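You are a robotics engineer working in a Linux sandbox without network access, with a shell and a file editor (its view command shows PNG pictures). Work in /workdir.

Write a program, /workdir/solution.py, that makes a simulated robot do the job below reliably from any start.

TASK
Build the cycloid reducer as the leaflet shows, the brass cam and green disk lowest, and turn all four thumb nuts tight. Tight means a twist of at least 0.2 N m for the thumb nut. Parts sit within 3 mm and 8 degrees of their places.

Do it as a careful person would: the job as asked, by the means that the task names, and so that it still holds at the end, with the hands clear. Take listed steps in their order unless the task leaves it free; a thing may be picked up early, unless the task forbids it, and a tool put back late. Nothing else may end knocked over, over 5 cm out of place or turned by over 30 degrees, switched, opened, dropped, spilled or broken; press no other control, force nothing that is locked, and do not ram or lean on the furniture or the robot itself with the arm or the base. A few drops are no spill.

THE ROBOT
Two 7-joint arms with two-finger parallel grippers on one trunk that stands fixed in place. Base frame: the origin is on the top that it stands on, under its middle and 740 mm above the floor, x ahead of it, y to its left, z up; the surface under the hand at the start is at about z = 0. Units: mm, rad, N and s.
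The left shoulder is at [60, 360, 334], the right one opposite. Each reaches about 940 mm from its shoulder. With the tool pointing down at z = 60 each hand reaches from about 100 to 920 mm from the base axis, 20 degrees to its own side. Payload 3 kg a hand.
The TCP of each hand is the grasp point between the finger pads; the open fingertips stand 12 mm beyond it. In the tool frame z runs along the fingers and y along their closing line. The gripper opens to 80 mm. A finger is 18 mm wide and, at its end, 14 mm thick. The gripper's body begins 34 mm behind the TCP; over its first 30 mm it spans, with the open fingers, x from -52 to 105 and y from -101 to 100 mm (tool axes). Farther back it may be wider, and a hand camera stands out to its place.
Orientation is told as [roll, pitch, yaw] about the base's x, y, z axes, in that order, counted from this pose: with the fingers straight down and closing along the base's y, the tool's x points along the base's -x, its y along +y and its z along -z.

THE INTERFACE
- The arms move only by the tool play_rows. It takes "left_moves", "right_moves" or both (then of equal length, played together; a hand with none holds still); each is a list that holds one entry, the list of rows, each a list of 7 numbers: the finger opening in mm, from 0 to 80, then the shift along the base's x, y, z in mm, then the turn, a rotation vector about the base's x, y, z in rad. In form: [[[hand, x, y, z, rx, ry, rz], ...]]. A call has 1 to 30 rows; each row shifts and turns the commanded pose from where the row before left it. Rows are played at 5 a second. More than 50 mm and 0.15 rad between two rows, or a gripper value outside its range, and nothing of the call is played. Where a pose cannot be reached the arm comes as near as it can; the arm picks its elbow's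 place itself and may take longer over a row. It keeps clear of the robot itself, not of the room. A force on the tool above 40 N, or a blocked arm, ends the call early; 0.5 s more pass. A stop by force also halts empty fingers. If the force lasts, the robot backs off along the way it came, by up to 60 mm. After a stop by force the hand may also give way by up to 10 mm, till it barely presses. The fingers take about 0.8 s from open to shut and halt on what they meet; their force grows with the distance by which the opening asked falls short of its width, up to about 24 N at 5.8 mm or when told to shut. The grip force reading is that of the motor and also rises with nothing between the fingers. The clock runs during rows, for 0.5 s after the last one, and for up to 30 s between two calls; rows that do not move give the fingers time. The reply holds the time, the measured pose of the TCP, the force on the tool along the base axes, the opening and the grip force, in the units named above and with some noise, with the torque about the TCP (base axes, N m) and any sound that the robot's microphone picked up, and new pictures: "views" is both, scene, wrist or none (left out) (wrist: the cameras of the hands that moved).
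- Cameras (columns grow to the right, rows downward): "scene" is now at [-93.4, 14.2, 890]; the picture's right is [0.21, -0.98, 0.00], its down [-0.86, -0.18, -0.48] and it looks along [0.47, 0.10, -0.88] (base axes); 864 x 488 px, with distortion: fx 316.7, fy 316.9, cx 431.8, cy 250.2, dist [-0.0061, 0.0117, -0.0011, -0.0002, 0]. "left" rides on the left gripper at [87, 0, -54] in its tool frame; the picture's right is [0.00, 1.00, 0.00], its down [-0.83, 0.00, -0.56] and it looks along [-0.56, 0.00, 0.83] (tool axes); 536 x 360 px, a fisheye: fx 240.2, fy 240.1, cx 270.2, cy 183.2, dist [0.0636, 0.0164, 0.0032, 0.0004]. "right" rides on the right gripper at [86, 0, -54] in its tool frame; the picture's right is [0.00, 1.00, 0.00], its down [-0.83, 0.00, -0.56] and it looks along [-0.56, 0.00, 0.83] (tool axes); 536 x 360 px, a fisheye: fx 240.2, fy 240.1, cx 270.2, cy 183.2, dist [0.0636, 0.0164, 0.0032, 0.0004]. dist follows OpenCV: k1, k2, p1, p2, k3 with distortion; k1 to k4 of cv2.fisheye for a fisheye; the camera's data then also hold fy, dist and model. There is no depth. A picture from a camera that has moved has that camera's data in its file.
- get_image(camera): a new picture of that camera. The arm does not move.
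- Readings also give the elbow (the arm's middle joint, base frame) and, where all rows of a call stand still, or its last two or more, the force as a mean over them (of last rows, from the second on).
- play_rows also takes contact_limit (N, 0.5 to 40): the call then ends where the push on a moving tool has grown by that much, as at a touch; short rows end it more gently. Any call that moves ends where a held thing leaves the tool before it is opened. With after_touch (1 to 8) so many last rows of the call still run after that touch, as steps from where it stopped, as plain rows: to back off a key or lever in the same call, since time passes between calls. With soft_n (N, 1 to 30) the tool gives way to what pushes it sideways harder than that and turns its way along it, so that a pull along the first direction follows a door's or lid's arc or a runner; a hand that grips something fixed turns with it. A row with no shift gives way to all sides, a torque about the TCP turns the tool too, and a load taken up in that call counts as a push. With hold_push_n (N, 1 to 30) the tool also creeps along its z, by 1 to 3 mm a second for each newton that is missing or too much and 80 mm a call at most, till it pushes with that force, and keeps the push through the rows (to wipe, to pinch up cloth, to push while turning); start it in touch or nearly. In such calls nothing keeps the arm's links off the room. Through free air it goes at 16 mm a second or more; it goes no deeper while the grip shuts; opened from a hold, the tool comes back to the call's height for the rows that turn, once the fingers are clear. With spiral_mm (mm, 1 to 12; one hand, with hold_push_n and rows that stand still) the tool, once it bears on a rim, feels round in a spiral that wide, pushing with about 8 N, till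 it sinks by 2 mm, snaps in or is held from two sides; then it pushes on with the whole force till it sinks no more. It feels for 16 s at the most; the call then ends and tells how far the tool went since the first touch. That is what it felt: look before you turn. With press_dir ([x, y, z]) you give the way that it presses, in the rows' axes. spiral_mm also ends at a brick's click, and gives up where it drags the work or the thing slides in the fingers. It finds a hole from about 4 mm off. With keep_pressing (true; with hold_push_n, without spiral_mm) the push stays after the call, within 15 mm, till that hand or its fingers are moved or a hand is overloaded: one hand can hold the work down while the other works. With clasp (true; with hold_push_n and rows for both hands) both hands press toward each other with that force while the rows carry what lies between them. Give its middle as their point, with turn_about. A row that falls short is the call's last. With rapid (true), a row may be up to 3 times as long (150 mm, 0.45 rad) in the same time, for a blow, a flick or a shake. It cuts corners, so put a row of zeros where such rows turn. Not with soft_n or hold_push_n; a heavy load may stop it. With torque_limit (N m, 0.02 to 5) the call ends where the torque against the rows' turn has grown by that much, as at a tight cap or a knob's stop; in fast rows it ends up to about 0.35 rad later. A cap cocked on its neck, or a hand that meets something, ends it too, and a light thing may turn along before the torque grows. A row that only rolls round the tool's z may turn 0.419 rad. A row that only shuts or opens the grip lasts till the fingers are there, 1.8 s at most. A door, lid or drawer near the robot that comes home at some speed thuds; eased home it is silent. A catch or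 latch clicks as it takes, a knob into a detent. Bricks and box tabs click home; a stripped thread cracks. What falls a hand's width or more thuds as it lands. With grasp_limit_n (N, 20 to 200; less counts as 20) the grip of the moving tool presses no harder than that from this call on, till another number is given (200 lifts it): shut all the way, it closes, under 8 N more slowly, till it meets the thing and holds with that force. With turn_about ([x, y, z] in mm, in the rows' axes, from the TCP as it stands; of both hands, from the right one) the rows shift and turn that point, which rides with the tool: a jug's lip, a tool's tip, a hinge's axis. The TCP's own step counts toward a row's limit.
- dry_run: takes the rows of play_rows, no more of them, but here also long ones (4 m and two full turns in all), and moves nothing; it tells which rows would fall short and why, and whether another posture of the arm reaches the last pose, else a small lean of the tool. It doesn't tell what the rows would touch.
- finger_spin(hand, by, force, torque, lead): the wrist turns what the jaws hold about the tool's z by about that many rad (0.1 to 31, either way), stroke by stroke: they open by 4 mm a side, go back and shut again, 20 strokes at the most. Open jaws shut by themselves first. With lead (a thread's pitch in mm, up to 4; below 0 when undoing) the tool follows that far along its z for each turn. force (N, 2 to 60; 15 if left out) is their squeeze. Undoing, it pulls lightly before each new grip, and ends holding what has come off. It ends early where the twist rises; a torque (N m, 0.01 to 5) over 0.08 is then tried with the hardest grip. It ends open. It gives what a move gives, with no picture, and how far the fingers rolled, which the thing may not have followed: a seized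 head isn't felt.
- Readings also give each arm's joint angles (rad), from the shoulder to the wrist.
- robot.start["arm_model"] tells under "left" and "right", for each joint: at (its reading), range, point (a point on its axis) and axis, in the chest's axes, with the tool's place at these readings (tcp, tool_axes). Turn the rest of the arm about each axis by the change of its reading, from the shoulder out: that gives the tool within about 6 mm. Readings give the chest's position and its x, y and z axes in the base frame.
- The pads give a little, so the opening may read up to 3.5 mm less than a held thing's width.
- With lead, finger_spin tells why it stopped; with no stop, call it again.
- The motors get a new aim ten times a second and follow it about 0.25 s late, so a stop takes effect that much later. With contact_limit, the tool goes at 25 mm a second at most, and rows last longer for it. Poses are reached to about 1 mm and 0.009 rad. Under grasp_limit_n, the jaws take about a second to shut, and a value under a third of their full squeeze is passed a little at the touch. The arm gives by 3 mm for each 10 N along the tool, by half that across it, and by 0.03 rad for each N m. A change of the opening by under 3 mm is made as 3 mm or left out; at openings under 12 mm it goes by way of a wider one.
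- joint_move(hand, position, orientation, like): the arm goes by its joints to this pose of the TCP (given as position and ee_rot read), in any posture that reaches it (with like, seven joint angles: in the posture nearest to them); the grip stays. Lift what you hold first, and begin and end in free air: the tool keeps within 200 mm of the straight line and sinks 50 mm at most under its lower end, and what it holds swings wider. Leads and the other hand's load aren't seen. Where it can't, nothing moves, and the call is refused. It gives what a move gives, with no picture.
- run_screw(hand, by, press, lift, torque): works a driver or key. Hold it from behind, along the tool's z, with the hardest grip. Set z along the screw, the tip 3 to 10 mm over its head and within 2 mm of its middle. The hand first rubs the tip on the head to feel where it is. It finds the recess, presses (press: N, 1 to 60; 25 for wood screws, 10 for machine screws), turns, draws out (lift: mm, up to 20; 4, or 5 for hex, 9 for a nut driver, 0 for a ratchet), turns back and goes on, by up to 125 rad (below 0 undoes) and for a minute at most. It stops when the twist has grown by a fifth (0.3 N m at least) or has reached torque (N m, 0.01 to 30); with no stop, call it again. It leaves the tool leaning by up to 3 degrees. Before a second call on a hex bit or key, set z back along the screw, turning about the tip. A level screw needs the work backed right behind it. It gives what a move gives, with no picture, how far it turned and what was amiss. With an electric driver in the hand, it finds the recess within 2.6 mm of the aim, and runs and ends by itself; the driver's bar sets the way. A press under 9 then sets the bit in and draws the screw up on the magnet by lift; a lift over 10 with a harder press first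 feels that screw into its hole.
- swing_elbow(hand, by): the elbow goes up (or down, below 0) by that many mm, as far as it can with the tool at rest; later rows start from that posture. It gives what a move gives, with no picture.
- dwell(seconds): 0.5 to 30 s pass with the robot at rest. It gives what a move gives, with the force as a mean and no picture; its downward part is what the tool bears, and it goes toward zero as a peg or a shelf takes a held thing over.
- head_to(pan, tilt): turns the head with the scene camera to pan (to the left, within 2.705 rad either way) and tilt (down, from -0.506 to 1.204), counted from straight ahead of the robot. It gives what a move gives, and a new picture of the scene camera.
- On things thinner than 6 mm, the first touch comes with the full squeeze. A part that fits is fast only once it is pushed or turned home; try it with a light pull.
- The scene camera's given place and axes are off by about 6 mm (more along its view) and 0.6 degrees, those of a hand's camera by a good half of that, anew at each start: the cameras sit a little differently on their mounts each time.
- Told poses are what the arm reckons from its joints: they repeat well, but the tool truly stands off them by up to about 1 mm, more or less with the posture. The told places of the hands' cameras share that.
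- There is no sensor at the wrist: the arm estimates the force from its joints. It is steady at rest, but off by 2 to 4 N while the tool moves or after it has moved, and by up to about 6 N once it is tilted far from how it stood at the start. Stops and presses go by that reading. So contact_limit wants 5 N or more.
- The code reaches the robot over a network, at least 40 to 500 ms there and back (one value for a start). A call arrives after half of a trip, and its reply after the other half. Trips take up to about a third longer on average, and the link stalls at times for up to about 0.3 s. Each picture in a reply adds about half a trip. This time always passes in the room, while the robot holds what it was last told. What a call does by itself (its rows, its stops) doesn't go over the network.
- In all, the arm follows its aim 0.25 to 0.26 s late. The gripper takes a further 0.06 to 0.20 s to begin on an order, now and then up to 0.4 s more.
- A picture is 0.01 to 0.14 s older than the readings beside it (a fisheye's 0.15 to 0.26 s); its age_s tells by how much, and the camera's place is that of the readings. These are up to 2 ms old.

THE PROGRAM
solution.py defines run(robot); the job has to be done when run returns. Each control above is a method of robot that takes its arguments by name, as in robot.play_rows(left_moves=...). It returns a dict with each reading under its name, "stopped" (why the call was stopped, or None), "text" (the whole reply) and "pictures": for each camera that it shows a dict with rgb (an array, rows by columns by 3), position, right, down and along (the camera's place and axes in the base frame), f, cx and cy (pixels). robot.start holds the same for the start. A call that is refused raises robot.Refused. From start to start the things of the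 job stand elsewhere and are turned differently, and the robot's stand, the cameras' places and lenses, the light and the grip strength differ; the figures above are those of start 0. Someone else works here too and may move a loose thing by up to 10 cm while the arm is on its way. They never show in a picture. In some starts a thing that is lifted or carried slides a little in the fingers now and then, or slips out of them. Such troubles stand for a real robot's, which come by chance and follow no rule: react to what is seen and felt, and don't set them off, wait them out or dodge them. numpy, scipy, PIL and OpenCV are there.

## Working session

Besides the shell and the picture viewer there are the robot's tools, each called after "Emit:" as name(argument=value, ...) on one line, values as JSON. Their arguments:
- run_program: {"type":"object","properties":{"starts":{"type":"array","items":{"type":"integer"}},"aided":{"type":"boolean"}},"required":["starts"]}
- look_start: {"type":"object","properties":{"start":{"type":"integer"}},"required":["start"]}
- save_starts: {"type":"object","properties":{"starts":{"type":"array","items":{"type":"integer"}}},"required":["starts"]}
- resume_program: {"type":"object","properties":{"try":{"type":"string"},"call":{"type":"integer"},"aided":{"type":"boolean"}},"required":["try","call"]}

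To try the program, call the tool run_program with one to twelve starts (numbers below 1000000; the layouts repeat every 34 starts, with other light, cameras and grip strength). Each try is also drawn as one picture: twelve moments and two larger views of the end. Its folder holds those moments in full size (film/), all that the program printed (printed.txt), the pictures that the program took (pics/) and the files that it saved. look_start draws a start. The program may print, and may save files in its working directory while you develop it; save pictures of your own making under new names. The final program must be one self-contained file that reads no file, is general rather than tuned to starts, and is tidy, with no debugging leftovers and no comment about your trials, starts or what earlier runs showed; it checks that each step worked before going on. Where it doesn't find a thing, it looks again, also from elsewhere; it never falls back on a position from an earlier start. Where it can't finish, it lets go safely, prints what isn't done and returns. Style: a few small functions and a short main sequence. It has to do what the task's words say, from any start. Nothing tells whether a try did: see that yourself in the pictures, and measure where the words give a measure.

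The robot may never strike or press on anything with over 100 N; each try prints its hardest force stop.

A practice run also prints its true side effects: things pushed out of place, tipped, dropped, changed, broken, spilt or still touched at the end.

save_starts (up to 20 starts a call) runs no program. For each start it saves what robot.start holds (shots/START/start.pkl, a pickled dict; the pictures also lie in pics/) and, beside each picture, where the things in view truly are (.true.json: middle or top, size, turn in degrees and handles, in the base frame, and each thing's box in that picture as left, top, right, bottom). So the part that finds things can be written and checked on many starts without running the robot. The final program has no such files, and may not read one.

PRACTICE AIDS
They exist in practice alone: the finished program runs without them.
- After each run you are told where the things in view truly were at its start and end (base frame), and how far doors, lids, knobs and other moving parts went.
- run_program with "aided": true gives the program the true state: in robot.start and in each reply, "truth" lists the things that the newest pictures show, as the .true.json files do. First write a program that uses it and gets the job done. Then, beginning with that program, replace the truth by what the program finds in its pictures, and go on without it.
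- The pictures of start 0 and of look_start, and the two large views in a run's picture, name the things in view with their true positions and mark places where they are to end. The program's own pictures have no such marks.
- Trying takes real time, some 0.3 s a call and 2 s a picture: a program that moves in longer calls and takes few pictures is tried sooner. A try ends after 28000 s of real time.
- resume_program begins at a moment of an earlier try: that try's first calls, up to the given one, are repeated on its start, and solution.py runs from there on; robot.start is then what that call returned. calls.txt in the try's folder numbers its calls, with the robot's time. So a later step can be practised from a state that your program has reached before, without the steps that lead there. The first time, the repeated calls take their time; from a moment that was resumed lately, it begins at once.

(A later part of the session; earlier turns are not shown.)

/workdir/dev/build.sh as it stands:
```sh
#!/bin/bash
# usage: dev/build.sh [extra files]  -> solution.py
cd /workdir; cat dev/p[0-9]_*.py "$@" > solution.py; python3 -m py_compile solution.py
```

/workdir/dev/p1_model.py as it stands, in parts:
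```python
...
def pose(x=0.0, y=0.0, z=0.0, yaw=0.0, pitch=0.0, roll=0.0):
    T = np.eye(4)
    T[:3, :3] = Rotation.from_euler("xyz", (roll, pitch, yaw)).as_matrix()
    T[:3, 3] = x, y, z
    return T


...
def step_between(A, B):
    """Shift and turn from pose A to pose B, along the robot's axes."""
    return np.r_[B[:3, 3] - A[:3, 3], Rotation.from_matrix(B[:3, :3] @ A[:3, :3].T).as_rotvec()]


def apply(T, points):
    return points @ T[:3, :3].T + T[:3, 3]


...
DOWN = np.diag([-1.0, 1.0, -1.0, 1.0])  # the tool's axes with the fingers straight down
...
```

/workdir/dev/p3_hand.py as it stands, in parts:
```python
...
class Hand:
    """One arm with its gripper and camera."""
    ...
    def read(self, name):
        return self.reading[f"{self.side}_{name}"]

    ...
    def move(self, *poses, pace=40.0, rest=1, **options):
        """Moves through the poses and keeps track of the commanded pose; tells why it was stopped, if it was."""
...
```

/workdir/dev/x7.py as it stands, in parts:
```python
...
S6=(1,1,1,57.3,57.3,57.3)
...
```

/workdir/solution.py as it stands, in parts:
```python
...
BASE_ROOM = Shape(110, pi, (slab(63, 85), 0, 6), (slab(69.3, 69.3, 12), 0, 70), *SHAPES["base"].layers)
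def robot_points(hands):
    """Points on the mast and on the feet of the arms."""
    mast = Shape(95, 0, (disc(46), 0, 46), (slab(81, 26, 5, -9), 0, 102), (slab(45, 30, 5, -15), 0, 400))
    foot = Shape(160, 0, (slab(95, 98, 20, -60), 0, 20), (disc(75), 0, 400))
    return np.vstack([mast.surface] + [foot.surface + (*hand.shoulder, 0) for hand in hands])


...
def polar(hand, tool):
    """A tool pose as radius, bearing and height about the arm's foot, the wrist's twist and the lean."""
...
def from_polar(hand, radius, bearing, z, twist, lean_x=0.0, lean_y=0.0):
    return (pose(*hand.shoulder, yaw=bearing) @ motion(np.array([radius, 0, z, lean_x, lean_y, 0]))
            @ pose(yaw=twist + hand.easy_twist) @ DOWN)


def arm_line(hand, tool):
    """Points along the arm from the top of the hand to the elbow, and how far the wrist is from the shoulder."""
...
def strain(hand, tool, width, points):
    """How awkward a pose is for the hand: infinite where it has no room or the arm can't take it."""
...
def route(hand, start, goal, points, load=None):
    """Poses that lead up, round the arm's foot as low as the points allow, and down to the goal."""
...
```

Emit:
run_program(starts=[1,18,2,3,6,7,10,13,14,20,24,33], aided=true)

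```text
start 1: the program ran to its end; ended at 144 s after 49 calls; force stops 0; side effects: none; picture: runs/030_start1/film.png
truly, at the start (base frame, mm): ring roller middle [396.0, 163.0, 11.0], turned 131.0 degrees; ring roller middle [40.0, -171.0, 11.0], turned 140.0 degrees; ring roller middle [435.0, -19.0, 11.0], turned -141.0 degrees; ring roller middle [49.0, 62.0, 11.0], turned 137.0 degrees; ring roller middle [425.0, 31.0, 11.0], turned 14.0 degrees; ring roller middle [263.0, 119.0, 19.0], turned -37.0 degrees; ring roller middle [152.0, 90.0, 11.0], turned -100.0 degrees; ring roller middle [191.0, -232.0, 11.0], turned 100.0 degrees; brass cam middle [260.0, 540.0, 5.0], turned -61.0 degrees; lobed disk middle [30.0, 558.0, 4.0], turned 3.0 degrees; steel cam middle [319.0, 411.0, 5.0], turned -14.0 degrees; lobed disk middle [423.0, 422.0, 4.0], turned -174.0 degrees; output flange middle [351.0, -10.0, 25.0], turned 75.0 degrees; ball bearing middle [460.0, -205.0, 6.0], turned 143.0 degrees; spider cover middle [410.0, 262.0, 4.0], turned 177.0 degrees; thumb nut middle [74.0, -93.0, 6.0], turned 20.0 degrees
truly, at the end (base frame, mm): ring roller middle [396.0, 163.0, 11.0], turned 131.0 degrees; ring roller middle [40.0, -171.0, 11.0], turned 140.0 degrees; ring roller middle [435.0, -19.0, 11.0], turned -141.0 degrees; ring roller middle [49.0, 62.0, 11.0], turned 137.0 degrees; ring roller middle [425.0, 31.0, 11.0], turned 14.0 degrees; ring roller middle [263.0, 119.0, 19.0], turned -37.0 degrees; ring roller middle [152.0, 90.0, 11.0], turned -100.0 degrees; ring roller middle [191.0, -232.0, 11.0], turned 100.0 degrees; brass cam middle [260.0, 540.0, 5.0], turned -61.0 degrees; lobed disk middle [30.0, 558.0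, 4.0], turned 3.0 degrees; steel cam middle [319.0, 411.0, 5.0], turned -14.0 degrees; lobed disk middle [423.0, 422.0, 4.0], turned -174.0 degrees; output flange middle [351.0, -10.0, 25.0], turned 75.0 degrees; ball bearing middle [460.0, -205.0, 6.0], turned 143.0 degrees; spider cover middle [410.0, 262.0, 4.0], turned 177.0 degrees; thumb nut middle [74.0, -93.0, 6.0], turned 20.0 degrees
1.0 0.7 0.3 1.5   he [ 4.48 -1.35 -3.72 -1.13 -0.24 -0.76] [ 89.48   3.94 -55.96] [260.87 199.27  -0.03   0.     0.     1.65] 4.4147807519236775 0.9401041666666666
TRAVEL left [272.72 160.33 137.66] [ 1.08  0.87 -2.76  0.    0.   -0.  ] None
TRAVEL left [480. 360. 430.] [ 0.7  0.8 -2.9 -0.  -0.  -0. ] None
0.9 TRAVEL right [262.45 201.   167.57] [ 42.85 -35.9    2.53  -0.02   0.02   0.1 ] None
0.3 0.3 0.9   he [ 0.08 -2.15 -1.41 -0.01  0.54  0.26] [ 89.27   0.38 -53.76] [259.8  200.48  -0.22   0.     0.    -0.22] 3.968099498667987 1.0
TRAVEL right [ 480. -360.  430.] [ 20.7   72.2  -41.1    0.05   0.06   0.04] stopped in row 18 (right hand): the arm was blocked (forearm on something outside); the commanded pose is now the measured one

start 18: the program ran to its end; ended at 143 s after 49 calls; force stops 0; side effects: none; picture: runs/030_start18/film.png
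truly, at the start (base frame, mm): ring roller middle [334.0, -738.0, 11.0], turned 133.0 degrees; ring roller middle [321.0, -412.0, 11.0], turned 50.0 degrees; ring roller middle [302.0, -316.0, 11.0], turned 158.0 degrees; ring roller middle [469.0, -474.0, 11.0], turned 16.0 degrees; ring roller middle [377.0, -580.0, 11.0], turned -107.0 degrees; ring roller middle [141.0, -232.0, 11.0], turned -75.0 degrees; ring roller middle [469.0, -368.0, 11.0], turned -163.0 degrees; ring roller middle [153.0, -508.0, 11.0], turned -111.0 degrees; brass cam middle [400.0, 211.0, 5.0], turned -1.0 degrees; lobed disk middle [82.0, -143.0, 4.0], turned -77.0 degrees; steel cam middle [392.0, -304.0, 5.0], turned -155.0 degrees; lobed disk middle [133.0, 150.0, 4.0], turned -146.0 degrees; output flange middle [492.0, -621.0, 25.0], turned -175.0 degrees; ball bearing middle [173.0, -298.0, 6.0], turned 119.0 degrees; spider cover middle [334.0, 7.0, 4.0], turned 159.0 degrees; thumb nut middle [443.0, -539.0, 6.0], turned -52.0 degrees
truly, at the end (base frame, mm): ring roller middle [334.0, -738.0, 11.0], turned 133.0 degrees; ring roller middle [321.0, -412.0, 11.0], turned 50.0 degrees; ring roller middle [302.0, -316.0, 11.0], turned 158.0 degrees; ring roller middle [469.0, -474.0, 11.0], turned 16.0 degrees; ring roller middle [377.0, -580.0, 11.0], turned -107.0 degrees; ring roller middle [141.0, -232.0, 11.0], turned -75.0 degrees; ring roller middle [469.0, -368.0, 11.0], turned -163.0 degrees; ring roller middle [153.0, -508.0, 11.0], turned -111.0 degrees; brass cam middle [400.0, 211.0, 5.0], turned -1.0 degrees; lobed disk middle [82.0, -143.0, 4.0], turned -77.0 degrees; steel cam middle [392.0, -304.0, 5.0], turned -155.0 degrees; lobed disk middle [133.0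, 150.0, 4.0], turned -146.0 degrees; output flange middle [492.0, -621.0, 25.0], turned -175.0 degrees; ball bearing middle [173.0, -298.0, 6.0], turned 119.0 degrees; spider cover middle [334.0, 7.0, 4.0], turned 159.0 degrees; thumb nut middle [443.0, -539.0, 6.0], turned -52.0 degrees
0.9 0.3 0.3 0.9   he [-1.99 -3.63  2.7  -0.57  0.1  -0.23] [ 87.24  -1.36 -49.59] [ 260.26 -199.3    -0.35    0.      0.      1.25] 4.129509865858764 0.9791666666666666
1.3 1.0 0.3 0.9   he [ 3.2   1.92 -3.1  -0.65 -0.41 -0.19] [ 86.88   3.49 -57.56] [ 259.11 -200.49   -0.05    0.      0.      5.41] 5.531668968104047 0.9453125

start 2: the program ran to its end; ended at 144 s after 49 calls; force stops 0; side effects: none; picture: runs/030_start2/film.png
truly, at the start (base frame, mm): ring roller middle [206.0, -112.0, 11.0], turned -51.0 degrees; ring roller middle [515.0, -252.0, 11.0], turned 6.0 degrees; ring roller middle [398.0, -613.0, 11.0], turned 72.0 degrees; ring roller middle [198.0, -550.0, 11.0], turned 176.0 degrees; ring roller middle [475.0, -179.0, 11.0], turned 150.0 degrees; ring roller middle [258.0, -282.0, 11.0], turned 90.0 degrees; ring roller middle [159.0, -195.0, 11.0], turned -61.0 degrees; ring roller middle [169.0, -318.0, 11.0], turned -133.0 degrees; brass cam middle [126.0, -65.0, 5.0], turned 53.0 degrees; lobed disk middle [134.0, 167.0, 4.0], turned 136.0 degrees; steel cam middle [84.0, -11.0, 5.0], turned 99.0 degrees; lobed disk middle [393.0, 271.0, 4.0], turned 37.0 degrees; output flange middle [472.0, -68.0, 25.0], turned 50.0 degrees; ball bearing middle [429.0, -361.0, 6.0], turned 6.0 degrees; spider cover middle [461.0, 102.0, 4.0], turned -96.0 degrees; thumb nut middle [412.0, -298.0, 6.0], turned 14.0 degrees
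truly, at the end (base frame, mm): ring roller middle [206.0, -112.0, 11.0], turned -51.0 degrees; ring roller middle [515.0, -252.0, 11.0], turned 6.0 degrees; ring roller middle [398.0, -613.0, 11.0], turned 72.0 degrees; ring roller middle [198.0, -550.0, 11.0], turned 176.0 degrees; ring roller middle [475.0, -179.0, 11.0], turned 150.0 degrees; ring roller middle [258.0, -282.0, 11.0], turned 90.0 degrees; ring roller middle [159.0, -195.0, 11.0], turned -61.0 degrees; ring roller middle [169.0, -318.0, 11.0], turned -133.0 degrees; brass cam middle [126.0, -65.0, 5.0], turned 53.0 degrees; lobed disk middle [134.0, 167.0, 4.0], turned 136.0 degrees; steel cam middle [84.0, -11.0, 5.0], turned 99.0 degrees; lobed disk middle [393.0, 271.0, 4.0], turned 37.0 degrees; output flange middle [472.0, -68.0, 25.0], turned 50.0 degrees; ball bearing middle [429.0, -361.0, 6.0], turned 6.0 degrees; spider cover middle [461.0, 102.0, 4.0], turned -96.0 degrees; thumb nut middle [412.0, -298.0, 6.0], turned 14.0 degrees
0.9 0.3 0.3 0.9   he [-1.55  2.03  0.62 -0.33 -0.34  0.05] [ 85.68  -1.25 -54.21] [ 308.77 -149.85   -0.3     0.      0.     -4.3 ] 4.038827937065337 0.9869791666666666
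TRAVEL left [ 289.8  -184.32  140.97] [ 2.3   9.02 13.83 -0.25 -0.13  0.44] None
0.9 0.3 0.4 0.9   he [-0.13 -2.16 -5.91 -0.37 -0.46 -0.1 ] [ 91.53  -0.07 -57.59] [ 311.72 -149.76    0.15    0.      0.     -3.73] 7.763205463186574 0.9895833333333334

start 3: the program ran to its end; ended at 144 s after 49 calls; force stops 0; side effects: none; picture: runs/030_start3/film.png
truly, at the start (base frame, mm): ring roller middle [433.0, 231.0, 11.0], turned 148.0 degrees; ring roller middle [376.0, -159.0, 11.0], turned 145.0 degrees; ring roller middle [283.0, -180.0, 17.0], turned -140.0 degrees; ring roller middle [321.0, -84.0, 17.0], turned -141.0 degrees; ring roller middle [410.0, 5.0, 11.0], turned 96.0 degrees; ring roller middle [370.0, -3.0, 11.0], turned 150.0 degrees; ring roller middle [437.0, 146.0, 11.0], turned 124.0 degrees; ring roller middle [343.0, -246.0, 11.0], turned 158.0 degrees; brass cam middle [326.0, 288.0, 5.0], turned 153.0 degrees; lobed disk middle [195.0, 330.0, 4.0], turned 107.0 degrees; steel cam middle [404.0, 70.0, 5.0], turned 70.0 degrees; output flange middle [409.0, -77.0, 25.0], turned -78.0 degrees; ball bearing middle [614.0, -123.0, 6.0], turned 121.0 degrees; spider cover middle [387.0, 518.0, 4.0], turned 110.0 degrees; thumb nut middle [111.0, -32.0, 6.0], turned 146.0 degrees; thumb nut middle [113.0, 39.0, 6.0], turned -148.0 degrees
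truly, at the end (base frame, mm): ring roller middle [433.0, 231.0, 11.0], turned 148.0 degrees; ring roller middle [376.0, -159.0, 11.0], turned 145.0 degrees; ring roller middle [283.0, -180.0, 17.0], turned -140.0 degrees; ring roller middle [321.0, -84.0, 17.0], turned -141.0 degrees; ring roller middle [410.0, 5.0, 11.0], turned 96.0 degrees; ring roller middle [370.0, -3.0, 11.0], turned 150.0 degrees; ring roller middle [437.0, 146.0, 11.0], turned 124.0 degrees; ring roller middle [343.0, -246.0, 11.0], turned 158.0 degrees; brass cam middle [326.0, 288.0, 5.0], turned 153.0 degrees; lobed disk middle [195.0, 330.0, 4.0], turned 107.0 degrees; steel cam middle [404.0, 70.0, 5.0], turned 70.0 degrees; lobed disk middle [106.0, 506.0, 4.0], turned 93.0 degrees; output flange middle [409.0, -77.0, 25.0], turned -78.0 degrees; ball bearing middle [614.0, -123.0, 6.0], turned 121.0 degrees; spider cover middle [387.0, 518.0, 4.0], turned 110.0 degrees; thumb nut middle [111.0, -32.0, 6.0], turned 146.0 degrees
0.9 0.3 0.5 1.0   he [-1.39 -0.16  4.14 -0.36  0.67 -0.93] [ 83.33  -1.41 -49.95] [310.68 150.66  -0.05   0.     0.     1.29] 2.5784612345176856 0.9921875
0.9 TRAVEL right [311.86 150.13 167.61] [ 20.34 -19.53   0.89  -0.01   0.01   0.06] None
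0.3 0.3 0.9   he [ 1.9  -0.17 -5.71  0.44 -0.28  0.05] [ 90.05   1.7  -58.43] [309.7  150.14  -0.17   0.     0.    -1.46] 2.708822238662152 0.9869791666666666
TRAVEL right [ 480. -360.  430.] [ 17.3   56.3  -35.9    0.05   0.04   0.02] stopped in row 17 (right hand): the arm was blocked (forearm on something outside); the commanded pose is now the measured one

start 6: the program ran to its end; ended at 139 s after 49 calls; force stops 0; side effects: none; picture: runs/030_start6/film.png
truly, at the start (base frame, mm): ring roller middle [551.0, -229.0, 11.0], turned -83.0 degrees; ring roller middle [501.0, 163.0, 11.0], turned 41.0 degrees; ring roller middle [447.0, -114.0, 11.0], turned 61.0 degrees; ring roller middle [212.0, -190.0, 9.0], turned 76.0 degrees; ring roller middle [271.0, 242.0, 11.0], turned 150.0 degrees; ring roller middle [453.0, 47.0, 11.0], turned 84.0 degrees; ring roller middle [203.0, -7.0, 11.0], turned -33.0 degrees; ring roller middle [131.0, 14.0, 11.0], turned -26.0 degrees; brass cam middle [172.0, 211.0, 5.0], turned 172.0 degrees; lobed disk middle [378.0, 184.0, 4.0], turned 172.0 degrees; steel cam middle [149.0, 69.0, 5.0], turned -122.0 degrees; lobed disk middle [213.0, 462.0, 4.0], turned -147.0 degrees; output flange middle [451.0, -18.0, 25.0], turned 177.0 degrees; ball bearing middle [300.0, -418.0, 6.0], turned -113.0 degrees; spider cover middle [483.0, 391.0, 4.0], turned 35.0 degrees; thumb nut middle [490.0, -119.0, 6.0], turned 99.0 degrees
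truly, at the end (base frame, mm): ring roller middle [551.0, -229.0, 11.0], turned -83.0 degrees; ring roller middle [501.0, 163.0, 11.0], turned 41.0 degrees; ring roller middle [447.0, -114.0, 11.0], turned 61.0 degrees; ring roller middle [212.0, -190.0, 9.0], turned 76.0 degrees; ring roller middle [271.0, 242.0, 11.0], turned 150.0 degrees; ring roller middle [453.0, 47.0, 11.0], turned 84.0 degrees; ring roller middle [203.0, -7.0, 11.0], turned -33.0 degrees; ring roller middle [131.0, 14.0, 11.0], turned -26.0 degrees; brass cam middle [172.0, 211.0, 5.0], turned 172.0 degrees; lobed disk middle [378.0, 184.0, 4.0], turned 172.0 degrees; steel cam middle [149.0, 69.0, 5.0], turned -122.0 degrees; lobed disk middle [213.0, 462.0, 4.0], turned -147.0 degrees; output flange middle [451.0, -18.0, 25.0], turned 177.0 degrees; ball bearing middle [300.0, -418.0, 6.0], turned -113.0 degrees; spider cover middle [483.0, 391.0, 4.0], turned 35.0 degrees; thumb nut middle [490.0, -119.0, 6.0], turned 99.0 degrees
0.9 0.3 0.3 0.9   he [-0.98 -2.35 -3.21 -1.27  0.17 -0.03] [ 89.77  -0.14 -54.8 ] [310.32  50.79  -0.17   0.     0.     1.89] 2.9372410206897723 0.9947916666666666
0.9 0.3 0.3 0.9   he [ 0.08  3.59  2.13 -0.28  0.24  0.26] [ 82.71   0.26 -53.69] [310.15  49.97  -0.09   0.     0.     1.47] 2.6769724331560374 0.9921875

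start 7: the program ran to its end; ended at 135 s after 49 calls; force stops 0; side effects: none; picture: runs/030_start7/film.png
truly, at the start (base frame, mm): ring roller middle [203.0, -231.0, 11.0], turned 61.0 degrees; ring roller middle [301.0, -507.0, 11.0], turned -175.0 degrees; ring roller middle [296.0, -648.0, 11.0], turned 100.0 degrees; ring roller middle [375.0, -720.0, 11.0], turned -89.0 degrees; ring roller middle [416.0, -88.0, 11.0], turned -30.0 degrees; ring roller middle [403.0, -582.0, 11.0], turned -107.0 degrees; ring roller middle [132.0, -458.0, 11.0], turned 120.0 degrees; ring roller middle [294.0, -315.0, 17.0], turned 139.0 degrees; brass cam middle [201.0, -117.0, 5.0], turned 43.0 degrees; lobed disk middle [174.0, 84.0, 4.0], turned -7.0 degrees; steel cam middle [465.0, -85.0, 5.0], turned 83.0 degrees; lobed disk middle [419.0, 242.0, 4.0], turned -92.0 degrees; output flange middle [471.0, -191.0, 25.0], turned 42.0 degrees; ball bearing middle [475.0, -471.0, 6.0], turned 21.0 degrees; spider cover middle [432.0, 37.0, 4.0], turned 160.0 degrees; thumb nut middle [472.0, -321.0, 6.0], turned 132.0 degrees
truly, at the end (base frame, mm): ring roller middle [203.0, -231.0, 11.0], turned 61.0 degrees; ring roller middle [301.0, -507.0, 11.0], turned -175.0 degrees; ring roller middle [296.0, -648.0, 11.0], turned 100.0 degrees; ring roller middle [375.0, -720.0, 11.0], turned -89.0 degrees; ring roller middle [416.0, -88.0, 11.0], turned -30.0 degrees; ring roller middle [403.0, -582.0, 11.0], turned -107.0 degrees; ring roller middle [132.0, -458.0, 11.0], turned 120.0 degrees; ring roller middle [294.0, -315.0, 17.0], turned 139.0 degrees; brass cam middle [201.0, -117.0, 5.0], turned 43.0 degrees; lobed disk middle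 [174.0, 84.0, 4.0], turned -7.0 degrees; steel cam middle [465.0, -85.0, 5.0], turned 83.0 degrees; lobed disk middle [419.0, 242.0, 4.0], turned -92.0 degrees; output flange middle [471.0, -191.0, 25.0], turned 42.0 degrees; ball bearing middle [475.0, -471.0, 6.0], turned 21.0 degrees; spider cover middle [432.0, 37.0, 4.0], turned 160.0 degrees; thumb nut middle [472.0, -321.0, 6.0], turned 132.0 degrees
0.9 0.3 0.3 0.9   he [ 1.06 -5.24  7.58 -0.3  -0.01  0.14] [ 86.6    0.69 -44.31] [ 310.07 -150.39   -0.41    0.      0.     -0.72] 1.8179638264358668 0.9947916666666666
TRAVEL left [ 285.68 -189.02  148.59] [ 6.82  9.32  8.91 -0.34 -0.18  0.65] None
0.9 0.3 0.5 1.0   he [ 1.78 -2.16  4.84 -0.42 -0.18  0.25] [ 85.18   2.17 -48.56] [ 310.36 -149.58   -0.44    0.      0.     -2.7 ] 5.362174959702822 0.96875

start 10: the program ran to its end; ended at 153 s after 49 calls; force stops 0; side effects: none; picture: runs/030_start10/film.png
truly, at the start (base frame, mm): ring roller middle [123.0, 13.0, 11.0], turned 51.0 degrees; ring roller middle [188.0, -361.0, 9.0], turned -56.0 degrees; ring roller middle [426.0, -233.0, 11.0], turned 57.0 degrees; ring roller middle [145.0, -31.0, 11.0], turned -100.0 degrees; ring roller middle [359.0, -54.0, 11.0], turned -134.0 degrees; ring roller middle [134.0, -87.0, 11.0], turned 121.0 degrees; ring roller middle [94.0, -177.0, 11.0], turned -156.0 degrees; ring roller middle [524.0, -489.0, 11.0], turned -159.0 degrees; brass cam middle [391.0, 184.0, 5.0], turned -19.0 degrees; lobed disk middle [214.0, 220.0, 4.0], turned 53.0 degrees; steel cam middle [431.0, -45.0, 5.0], turned 109.0 degrees; lobed disk middle [169.0, 496.0, 4.0], turned -42.0 degrees; output flange middle [384.0, 41.0, 25.0], turned -162.0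 degrees; ball bearing middle [389.0, -376.0, 6.0], turned 3.0 degrees; spider cover middle [434.0, 306.0, 4.0], turned -95.0 degrees; thumb nut middle [84.0, -126.0, 6.0], turned 3.0 degrees
truly, at the end (base frame, mm): ring roller middle [123.0, 13.0, 11.0], turned 51.0 degrees; ring roller middle [188.0, -361.0, 9.0], turned -56.0 degrees; ring roller middle [426.0, -233.0, 11.0], turned 57.0 degrees; ring roller middle [145.0, -31.0, 11.0], turned -100.0 degrees; ring roller middle [359.0, -54.0, 11.0], turned -134.0 degrees; ring roller middle [134.0, -87.0, 11.0], turned 121.0 degrees; ring roller middle [94.0, -177.0, 11.0], turned -156.0 degrees; ring roller middle [524.0, -489.0, 11.0], turned -159.0 degrees; brass cam middle [391.0, 184.0, 5.0], turned -19.0 degrees; lobed disk middle [214.0, 220.0, 4.0], turned 53.0 degrees; steel cam middle [431.0, -45.0, 5.0], turned 109.0 degrees; lobed disk middle [169.0, 496.0, 4.0], turned -42.0 degrees; output flange middle [384.0, 41.0, 25.0], turned -162.0 degrees; ball bearing middle [389.0, -376.0, 6.0], turned 3.0 degrees; spider cover middle [434.0, 306.0, 4.0], turned -95.0 degrees; thumb nut middle [84.0, -126.0, 6.0], turned 3.0 degrees
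0.9 0.3 0.3 0.9   he [-4.07 -0.12 -2.03 -1.01 -0.05  0.11] [ 88.46  -3.1  -55.48] [259.2    1.07  -0.42   0.     0.     4.77] 3.021877044522345 0.9869791666666666
0.9 0.3 0.3 0.9   he [ 1.68 -0.26 -1.46 -0.66 -0.5  -0.24] [ 87.34   1.57 -54.92] [261.01  -0.02   0.35   0.     0.    -4.44] 3.6904681275328617 0.9895833333333334

start 13: the program ran to its end; ended at 131 s after 49 calls; force stops 0; side effects: none; picture: runs/030_start13/film.png
truly, at the start (base frame, mm): ring roller middle [481.0, -223.0, 11.0], turned -175.0 degrees; ring roller middle [438.0, -246.0, 11.0], turned -44.0 degrees; ring roller middle [196.0, -226.0, 11.0], turned -68.0 degrees; ring roller middle [165.0, -402.0, 9.0], turned -108.0 degrees; ring roller middle [112.0, -232.0, 11.0], turned -176.0 degrees; ring roller middle [371.0, -306.0, 11.0], turned 31.0 degrees; ring roller middle [400.0, -184.0, 11.0], turned -117.0 degrees; ring roller middle [417.0, -499.0, 11.0], turned 164.0 degrees; brass cam middle [301.0, 179.0, 5.0], turned -134.0 degrees; lobed disk middle [82.0, -115.0, 4.0], turned -2.0 degrees; steel cam middle [345.0, 44.0, 5.0], turned -94.0 degrees; lobed disk middle [104.0, 120.0, 4.0], turned 156.0 degrees; output flange middle [347.0, -712.0, 25.0], turned 129.0 degrees; ball bearing middle [486.0, -433.0, 6.0], turned -126.0 degrees; spider cover middle [453.0, 33.0, 4.0], turned -89.0 degrees; thumb nut middle [478.0, -588.0, 6.0], turned 130.0 degrees
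truly, at the end (base frame, mm): ring roller middle [481.0, -223.0, 11.0], turned -175.0 degrees; ring roller middle [438.0, -246.0, 11.0], turned -44.0 degrees; ring roller middle [196.0, -226.0, 11.0], turned -68.0 degrees; ring roller middle [165.0, -402.0, 9.0], turned -108.0 degrees; ring roller middle [112.0, -232.0, 11.0], turned -176.0 degrees; ring roller middle [371.0, -306.0, 11.0], turned 31.0 degrees; ring roller middle [400.0, -184.0, 11.0], turned -117.0 degrees; ring roller middle [417.0, -499.0, 11.0], turned 164.0 degrees; brass cam middle [301.0, 179.0, 5.0], turned -134.0 degrees; lobed disk middle [82.0, -115.0, 4.0], turned -2.0 degrees; steel cam middle [345.0, 44.0, 5.0], turned -94.0 degrees; lobed disk middle [104.0, 120.0, 4.0], turned 156.0 degrees; output flange middle [347.0, -712.0, 25.0], turned 129.0 degrees; ball bearing middle [486.0, -433.0, 6.0], turned -126.0 degrees; spider cover middle [453.0, 33.0, 4.0], turned -89.0 degrees; thumb nut middle [478.0, -588.0, 6.0], turned 130.0 degrees
0.9 0.3 0.3 0.9   he [ 2.65  2.88 -2.14 -0.29 -0.17  0.51] [ 86.02   2.47 -57.09] [ 308.98 -149.98   -0.19    0.      0.      0.52] 2.9697548017397586 0.984375
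TRAVEL left [ 287.13 -181.69  138.52] [ 0.67  1.49 12.88 -0.03 -0.02  0.05] None
0.9 0.3 0.4 0.9   he [ 3.04 -4.76 -1.49 -0.72  0.01 -0.57] [ 90.77   3.31 -52.27] [ 310.67 -149.58   -0.01    0.      0.     -6.22] 5.509328275706062 0.9557291666666666

start 14: the program ran to its end; ended at 143 s after 49 calls; force stops 0; side effects: none; picture: runs/030_start14/film.png
truly, at the start (base frame, mm): ring roller middle [368.0, -200.0, 11.0], turned 170.0 degrees; ring roller middle [294.0, -390.0, 17.0], turned -71.0 degrees; ring roller middle [363.0, -161.0, 11.0], turned -170.0 degrees; ring roller middle [113.0, -189.0, 11.0], turned 11.0 degrees; ring roller middle [301.0, -564.0, 11.0], turned -132.0 degrees; ring roller middle [515.0, -106.0, 11.0], turned 155.0 degrees; ring roller middle [375.0, -419.0, 11.0], turned 155.0 degrees; ring roller middle [268.0, -342.0, 17.0], turned -88.0 degrees; brass cam middle [464.0, -32.0, 5.0], turned -18.0 degrees; lobed disk middle [309.0, 171.0, 4.0], turned -95.0 degrees; steel cam middle [435.0, -102.0, 5.0], turned 67.0 degrees; lobed disk middle [157.0, 223.0, 4.0], turned 49.0 degrees; output flange middle [490.0, -204.0, 25.0], turned -140.0 degrees; ball bearing middle [530.0, -326.0, 6.0], turned -70.0 degrees; spider cover middle [467.0, 90.0, 4.0], turned -8.0 degrees; thumb nut middle [160.0, -453.0, 6.0], turned 155.0 degrees
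truly, at the end (base frame, mm): ring roller middle [368.0, -200.0, 11.0], turned 170.0 degrees; ring roller middle [294.0, -390.0, 17.0], turned -71.0 degrees; ring roller middle [363.0, -161.0, 11.0], turned -170.0 degrees; ring roller middle [113.0, -189.0, 11.0], turned 11.0 degrees; ring roller middle [301.0, -564.0, 11.0], turned -132.0 degrees; ring roller middle [515.0, -106.0, 11.0], turned 155.0 degrees; ring roller middle [375.0, -419.0, 11.0], turned 155.0 degrees; ring roller middle [268.0, -342.0, 17.0], turned -88.0 degrees; brass cam middle [464.0, -32.0, 5.0], turned -18.0 degrees; lobed disk middle [309.0, 171.0, 4.0], turned -95.0 degrees; steel cam middle [435.0, -102.0, 5.0], turned 67.0 degrees; lobed disk middle [157.0, 223.0, 4.0], turned 49.0 degrees; output flange middle [490.0, -204.0, 25.0], turned -140.0 degrees; ball bearing middle [530.0, -326.0, 6.0], turned -70.0 degrees; spider cover middle [467.0, 90.0, 4.0], turned -8.0 degrees; thumb nut middle [160.0, -453.0, 6.0], turned 155.0 degrees
0.9 0.3 0.3 0.9   he [-3.25  0.42 -1.16 -0.33  0.86 -0.48] [ 86.53  -2.16 -54.86] [309.62 -48.1   -0.4    0.     0.     6.69] 4.711339863719493 0.9869791666666666
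0.9 0.3 0.3 0.9   he [ 0.49  0.36  6.08 -0.3  -0.14  0.19] [ 82.58   0.33 -49.08] [310.07 -49.77   0.14   0.     0.    -1.58] 3.5745089426743215 0.9557291666666666

start 20: the program ran to its end; ended at 134 s after 49 calls; force stops 0; side effects: none; picture: runs/030_start20/film.png
truly, at the start (base frame, mm): ring roller middle [452.0, -450.0, 11.0], turned -56.0 degrees; ring roller middle [431.0, -300.0, 11.0], turned 50.0 degrees; ring roller middle [228.0, -386.0, 9.0], turned -62.0 degrees; ring roller middle [181.0, -471.0, 11.0], turned 128.0 degrees; ring roller middle [337.0, -457.0, 17.0], turned 84.0 degrees; ring roller middle [303.0, -27.0, 11.0], turned 176.0 degrees; ring roller middle [404.0, -548.0, 11.0], turned -20.0 degrees; ring roller middle [197.0, -137.0, 11.0], turned -65.0 degrees; brass cam middle [274.0, 21.0, 5.0], turned -124.0 degrees; lobed disk middle [155.0, 202.0, 4.0], turned 128.0 degrees; steel cam middle [459.0, -126.0, 5.0], turned -117.0 degrees; lobed disk middle [440.0, 218.0, 4.0], turned 67.0 degrees; output flange middle [572.0, -425.0, 25.0], turned -119.0 degrees; ball bearing middle [92.0, -230.0, 6.0], turned 79.0 degrees; spider cover middle [409.0, 59.0, 4.0], turned -89.0 degrees; thumb nut middle [286.0, -540.0, 6.0], turned 135.0 degrees
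truly, at the end (base frame, mm): ring roller middle [452.0, -450.0, 11.0], turned -56.0 degrees; ring roller middle [431.0, -300.0, 11.0], turned 50.0 degrees; ring roller middle [228.0, -386.0, 9.0], turned -62.0 degrees; ring roller middle [181.0, -471.0, 11.0], turned 128.0 degrees; ring roller middle [337.0, -457.0, 17.0], turned 84.0 degrees; ring roller middle [303.0, -27.0, 11.0], turned 176.0 degrees; ring roller middle [404.0, -548.0, 11.0], turned -20.0 degrees; ring roller middle [197.0, -137.0, 11.0], turned -65.0 degrees; brass cam middle [274.0, 21.0, 5.0], turned -124.0 degrees; lobed disk middle [155.0, 202.0, 4.0], turned 128.0 degrees; steel cam middle [459.0, -126.0, 5.0], turned -117.0 degrees; lobed disk middle [440.0, 218.0, 4.0], turned 67.0 degrees; output flange middle [572.0, -425.0, 25.0], turned -119.0 degrees; ball bearing middle [92.0, -230.0, 6.0], turned 79.0 degrees; spider cover middle [409.0, 59.0, 4.0], turned -89.0 degrees; thumb nut middle [286.0, -540.0, 6.0], turned 135.0 degrees
0.9 0.3 0.3 0.9   he [ 0.16 -4.1   3.53 -0.88  0.25  0.42] [ 87.83  -0.34 -48.25] [ 310.3  -150.65    0.1     0.      0.      0.56] 2.307887082715868 0.9921875
0.9 0.5 0.7 1.2   he [ 2.55  0.88  0.65 -0.73 -0.02  0.73] [ 85.74   2.59 -53.66] [ 310.4  -149.11    0.22    0.      0.      1.82] 4.181681725231148 0.9869791666666666

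start 24: the program ran to its end; ended at 153 s after 49 calls; force stops 0; side effects: none; picture: runs/030_start24/film.png
truly, at the start (base frame, mm): ring roller middle [214.0, 121.0, 11.0], turned 49.0 degrees; ring roller middle [419.0, 156.0, 11.0], turned 179.0 degrees; ring roller middle [561.0, -128.0, 11.0], turned -71.0 degrees; ring roller middle [120.0, -5.0, 11.0], turned 170.0 degrees; ring roller middle [148.0, 64.0, 11.0], turned 93.0 degrees; ring roller middle [470.0, 37.0, 11.0], turned -169.0 degrees; ring roller middle [436.0, -8.0, 11.0], turned -156.0 degrees; ring roller middle [157.0, -284.0, 11.0], turned -49.0 degrees; brass cam middle [407.0, 254.0, 5.0], turned 127.0 degrees; lobed disk middle [236.0, 323.0, 4.0], turned -92.0 degrees; steel cam middle [416.0, 576.0, 5.0], turned 174.0 degrees; lobed disk middle [158.0, 551.0, 4.0], turned 22.0 degrees; output flange middle [398.0, -85.0, 25.0], turned 26.0 degrees; ball bearing middle [142.0, -220.0, 6.0], turned 152.0 degrees; spider cover middle [421.0, 389.0, 4.0], turned -178.0 degrees; thumb nut middle [485.0, -181.0, 6.0], turned 101.0 degrees
truly, at the end (base frame, mm): ring roller middle [214.0, 121.0, 11.0], turned 49.0 degrees; ring roller middle [419.0, 156.0, 11.0], turned 179.0 degrees; ring roller middle [561.0, -128.0, 11.0], turned -71.0 degrees; ring roller middle [120.0, -5.0, 11.0], turned 170.0 degrees; ring roller middle [148.0, 64.0, 11.0], turned 93.0 degrees; ring roller middle [470.0, 37.0, 11.0], turned -169.0 degrees; ring roller middle [436.0, -8.0, 11.0], turned -156.0 degrees; ring roller middle [157.0, -284.0, 11.0], turned -49.0 degrees; brass cam middle [407.0, 254.0, 5.0], turned 127.0 degrees; lobed disk middle [236.0, 323.0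, 4.0], turned -92.0 degrees; steel cam middle [416.0, 576.0, 5.0], turned 174.0 degrees; lobed disk middle [158.0, 551.0, 4.0], turned 22.0 degrees; output flange middle [398.0, -85.0, 25.0], turned 26.0 degrees; ball bearing middle [142.0, -220.0, 6.0], turned 152.0 degrees; spider cover middle [421.0, 389.0, 4.0], turned -178.0 degrees; thumb nut middle [485.0, -181.0, 6.0], turned 101.0 degrees
0.9 0.3 0.5 0.9   he [ 0.14 -1.05  7.   -0.77 -0.35 -0.01] [ 83.84   0.94 -47.4 ] [309.01 150.87  -0.37   0.     0.    -0.02] 3.6988629470890544 0.9791666666666666
0.9 TRAVEL right [314.54 150.2  167.71] [ 12.06 -12.5   -0.01  -0.01   0.     0.04] None
0.3 0.3 0.9   he [-0.48 -2.36 -5.39 -0.27  0.24 -0.7 ] [ 91.56  -0.55 -56.86] [309.12 150.5   -0.05   0.     0.     3.03] 4.0399569369781165 0.984375
TRAVEL right [ 480. -360.  430.] [ 19.8   68.4  -42.1    0.06   0.05   0.02] stopped in row 17 (right hand): the arm was blocked (forearm on something outside); the commanded pose is now the measured one

start 33: the program ran to its end; ended at 142 s after 49 calls; force stops 0; side effects: none; picture: runs/030_start33/film.png
truly, at the start (base frame, mm): ring roller middle [198.0, -227.0, 11.0], turned 14.0 degrees; ring roller middle [114.0, -232.0, 11.0], turned -114.0 degrees; ring roller middle [473.0, -187.0, 11.0], turned -8.0 degrees; ring roller middle [390.0, -337.0, 11.0], turned 35.0 degrees; ring roller middle [239.0, 31.0, 11.0], turned -41.0 degrees; ring roller middle [284.0, -307.0, 17.0], turned 21.0 degrees; ring roller middle [139.0, -41.0, 11.0], turned 45.0 degrees; ring roller middle [317.0, -545.0, 11.0], turned -158.0 degrees; brass cam middle [305.0, 238.0, 5.0], turned 118.0 degrees; lobed disk middle [212.0, 184.0, 4.0], turned -98.0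 degrees; steel cam middle [115.0, -143.0, 5.0], turned -139.0 degrees; lobed disk middle [26.0, 171.0, 4.0], turned -106.0 degrees; output flange middle [377.0, -123.0, 25.0], turned 25.0 degrees; ball bearing middle [409.0, -265.0, 6.0], turned 67.0 degrees; spider cover middle [374.0, 109.0, 4.0], turned -97.0 degrees; thumb nut middle [377.0, -558.0, 6.0], turned -165.0 degrees
truly, at the end (base frame, mm): ring roller middle [198.0, -227.0, 11.0], turned 14.0 degrees; ring roller middle [114.0, -232.0, 11.0], turned -114.0 degrees; ring roller middle [473.0, -187.0, 11.0], turned -8.0 degrees; ring roller middle [390.0, -337.0, 11.0], turned 35.0 degrees; ring roller middle [239.0, 31.0, 11.0], turned -41.0 degrees; ring roller middle [284.0, -307.0, 17.0], turned 21.0 degrees; ring roller middle [139.0, -41.0, 11.0], turned 45.0 degrees; ring roller middle [317.0, -545.0, 11.0], turned -158.0 degrees; brass cam middle [305.0, 238.0, 5.0], turned 118.0 degrees; lobed disk middle [212.0, 184.0, 4.0], turned -98.0 degrees; steel cam middle [115.0, -143.0, 5.0], turned -139.0 degrees; lobed disk middle [26.0, 171.0, 4.0], turned -106.0 degrees; output flange middle [377.0, -123.0, 25.0], turned 25.0 degrees; ball bearing middle [409.0, -265.0, 6.0], turned 67.0 degrees; spider cover middle [374.0, 109.0, 4.0], turned -97.0 degrees; thumb nut middle [377.0, -558.0, 6.0], turned -165.0 degrees
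0.9 0.3 0.3 0.9   he [-1.25 -0.64  1.82 -0.1   0.12  0.49] [ 85.11  -0.98 -51.82] [260.83 -99.18  -0.36   0.     0.     4.75] 3.8497402687776505 0.9973958333333334
TRAVEL left [ 238.64 -133.38  143.23] [ 1.36  1.18  8.47 -0.07 -0.04  0.11] None
0.9 0.3 0.3 0.9   he [-1.74 -2.67 -4.54 -1.02 -0.19 -0.24] [ 91.31  -1.48 -56.13] [259.89 -99.39   0.14   0.     0.     4.29] 6.994733538362403 0.9635416666666666
```

```bash
cd /workdir/runs/030_start3; ls . film; head -c 1500 calls.txt; echo; tail -n 14 calls.txt | cut -c1-260
```

```text
.:
calls.txt
film
film.png
pics
printed.txt
solution.py
state.txt

film:
00_0s.png
01_12s.png
02_22s.png
03_34s.png
04_53s.png
05_70s.png
06_76s.png
07_87s.png
08_98s.png
09_116s.png
10_125s.png
11_144s.png
1 2.9 s play_rows
2 6.3 s play_rows
3 10.5 s play_rows
4 11.7 s play_rows
5 15.4 s play_rows
6 16.6 s play_rows
7 22.4 s play_rows
8 23.7 s play_rows
9 27.7 s play_rows
10 28.9 s play_rows
11 32.5 s play_rows
12 33.8 s play_rows
13 36.5 s play_rows
14 37.9 s play_rows
15 45.2 s play_rows
16 48.6 s play_rows
17 49.8 s play_rows
18 53.4 s play_rows
19 54.6 s play_rows
20 58.2 s play_rows
21 59.4 s play_rows
22 63.0 s play_rows
23 64.2 s play_rows
24 70.1 s play_rows
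25 71.3 s play_rows
26 76.1 s play_rows
27 80.3 s play_rows
28 81.5 s play_rows
29 85.5 s play_rows
30 86.8 s play_rows
31 92.5 s play_rows
32 93.7 s play_rows
33 97.6 s play_rows
34 98.9 s play_rows
35 102.5 s play_rows
36 103.7 s play_rows
37 106.5 s play_rows
38 107.7 s play_rows
39 115.9 s play_rows
40 117.0 s play_rows
41 120.4 s play_rows
42 121.7 s play_rows
43 125.3 s play_rows
44 126.6 s play_rows
45 130.1 s play_rows
46 131.4 s play_rows
47 137.5 s play_rows
48 138.8 s play_rows
49 143.9 s play_rows

36 103.7 s play_rows
37 106.5 s play_rows
38 107.7 s play_rows
39 115.9 s play_rows
40 117.0 s play_rows
41 120.4 s play_rows
42 121.7 s play_rows
43 125.3 s play_rows
44 126.6 s play_rows
45 130.1 s play_rows
46 131.4 s play_rows
47 137.5 s play_rows
48 138.8 s play_rows
49 143.9 s play_rows
```

View /workdir/runs/030_start3/film.png

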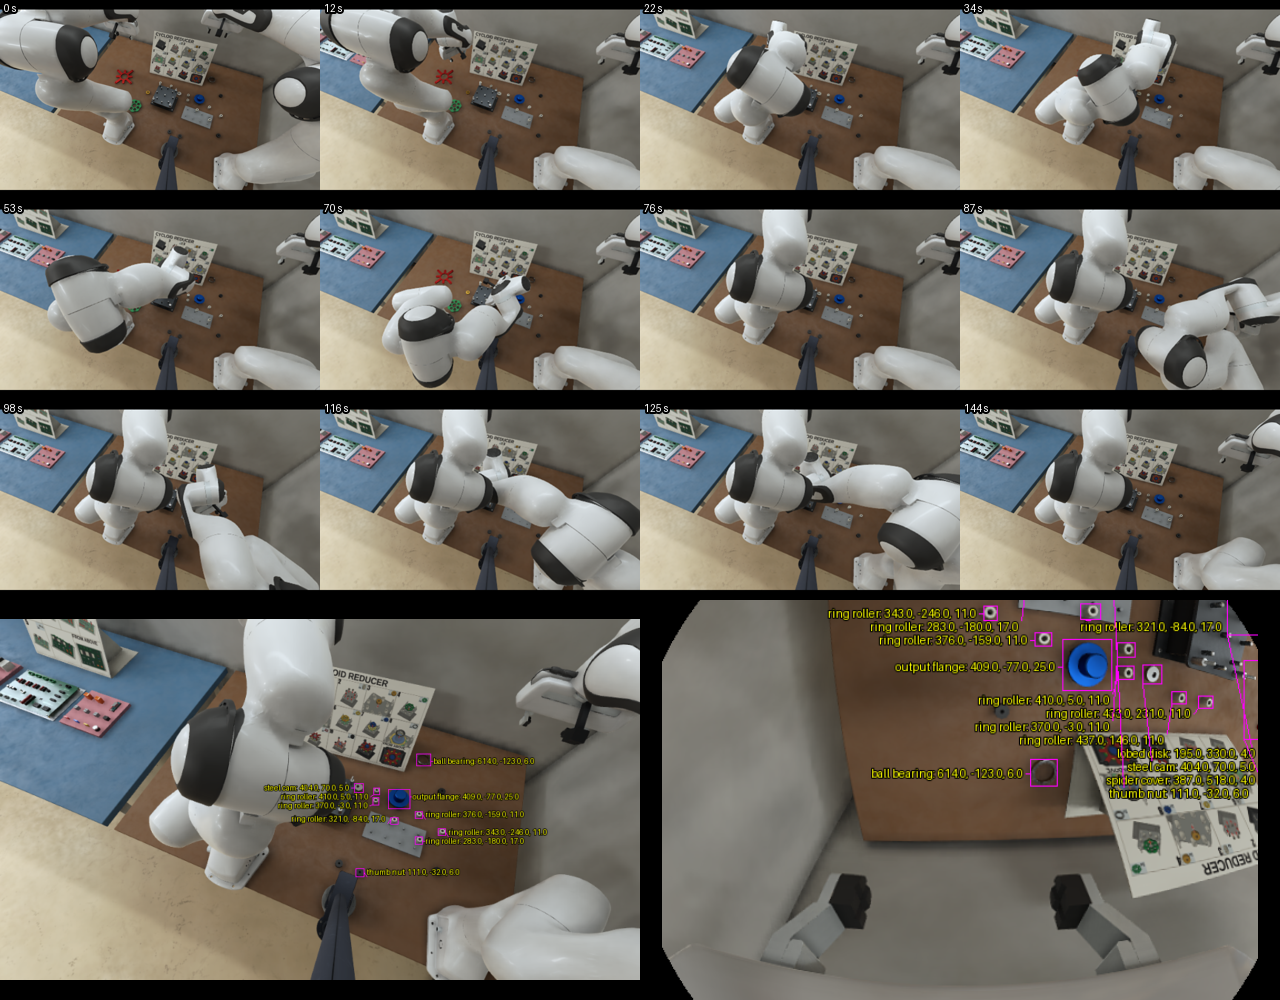

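```bash
cd /workdir/dev
python3 - <<'EOF'
s=open('x7.py').read()
s=s[:s.index("def go(")]+'''
def dev(h):
    w=arm_line(h,h.tool)[0][1][:2]-h.shoulder; e=np.array(h.read('elbow'))[:2]-h.shoulder
    return round((w[0]*e[1]-w[1]*e[0])/norm(w))
def go(h,T,pts):
    t=h.reading['t']; way=route(h,h.goal,T,pts); ds=[]
    for i in range(0,len(way),6):
        r=h.move(*way[i:i+6],pace=49); ds.append(dev(h))
    e=step_between(T,h.tool)
    print(h.side[0],polar(h,T),'dev',ds,np.array(h.read('joint angles')),round(norm(e[:3]),1),r or '')
    if abs(dev(h))>25:
        t=h.reading['t']; h.reading=h.robot.swing_elbow(hand=h.side,by=200)
        print('     swing',dev(h),round(h.reading['t']-t,1),step_between(T,h.tool)*S6,h.reading['stopped'],h.reading['text'].split('t:')[0][:150])
def vp(h,target,distance,twist,lean):
    turned=from_polar(h,0,np.arctan2(*(target[:2]-h.shoulder)[::-1]),0,twist,0,lean); turned[:3,3]=0
    return pose(*(target - apply(turned @ h.mount, np.array([0, 0, distance])))) @ turned
def park(h,pts): go(h,pose(480,h.shoulder[1],430)@DOWN,pts)
def run(robot):
    hands=[Hand(robot,'left'),Hand(robot,'right')]; pts=robot_points(hands); B=pose(310,150); pts=np.vstack([pts,apply(B,BASE_ROOM.surface)])
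    for h in hands: park(h,pts)
    for h,s in zip(hands,(1,-1)):
        for x,y,yaw,pitch in [(450,400,1.0,.1),(300,400,1.45,.15),(315,360,0,.59),(225,135,-.9,.59),(440,110,0,.4),(440,360,0,.35)]:
            go(h,pose(x,s*y,205,s*yaw,pitch)@DOWN,pts)
        target=B[:3,3]+(0,0,85)
        for twist in (-1.8,-.6,.6,1.8):
            T=min((vp(h,target,165,twist,lean) for lean in (0,.2,-.2,.4,.6)),key=lambda T:strain(h,T,80,pts)+3*np.arccos(-T[2,2].clip(-1,1)))
            go(h,T,pts)
        park(h,pts)
    h=hands[0]; q=np.array(h.read('joint angles'))
    for pos,rot,like in (([400,100,200],[0,0,-1.],None),([480,360,430],[0,0,0],q.tolist())):
        t=h.reading['t']; h.reading=robot.joint_move(hand='left',position=pos,orientation=rot,**({'like':like} if like else {}))
        print('joint',round(h.reading['t']-t,1),h.read('position'),h.read('ee_rot'),h.read('joint angles'),dev(h),h.reading['text'].split('t:')[0][:300])
'''
open('x8.py','w').write(s)
EOF
./build.sh dev/x8.py
```

```text
(no output)
```

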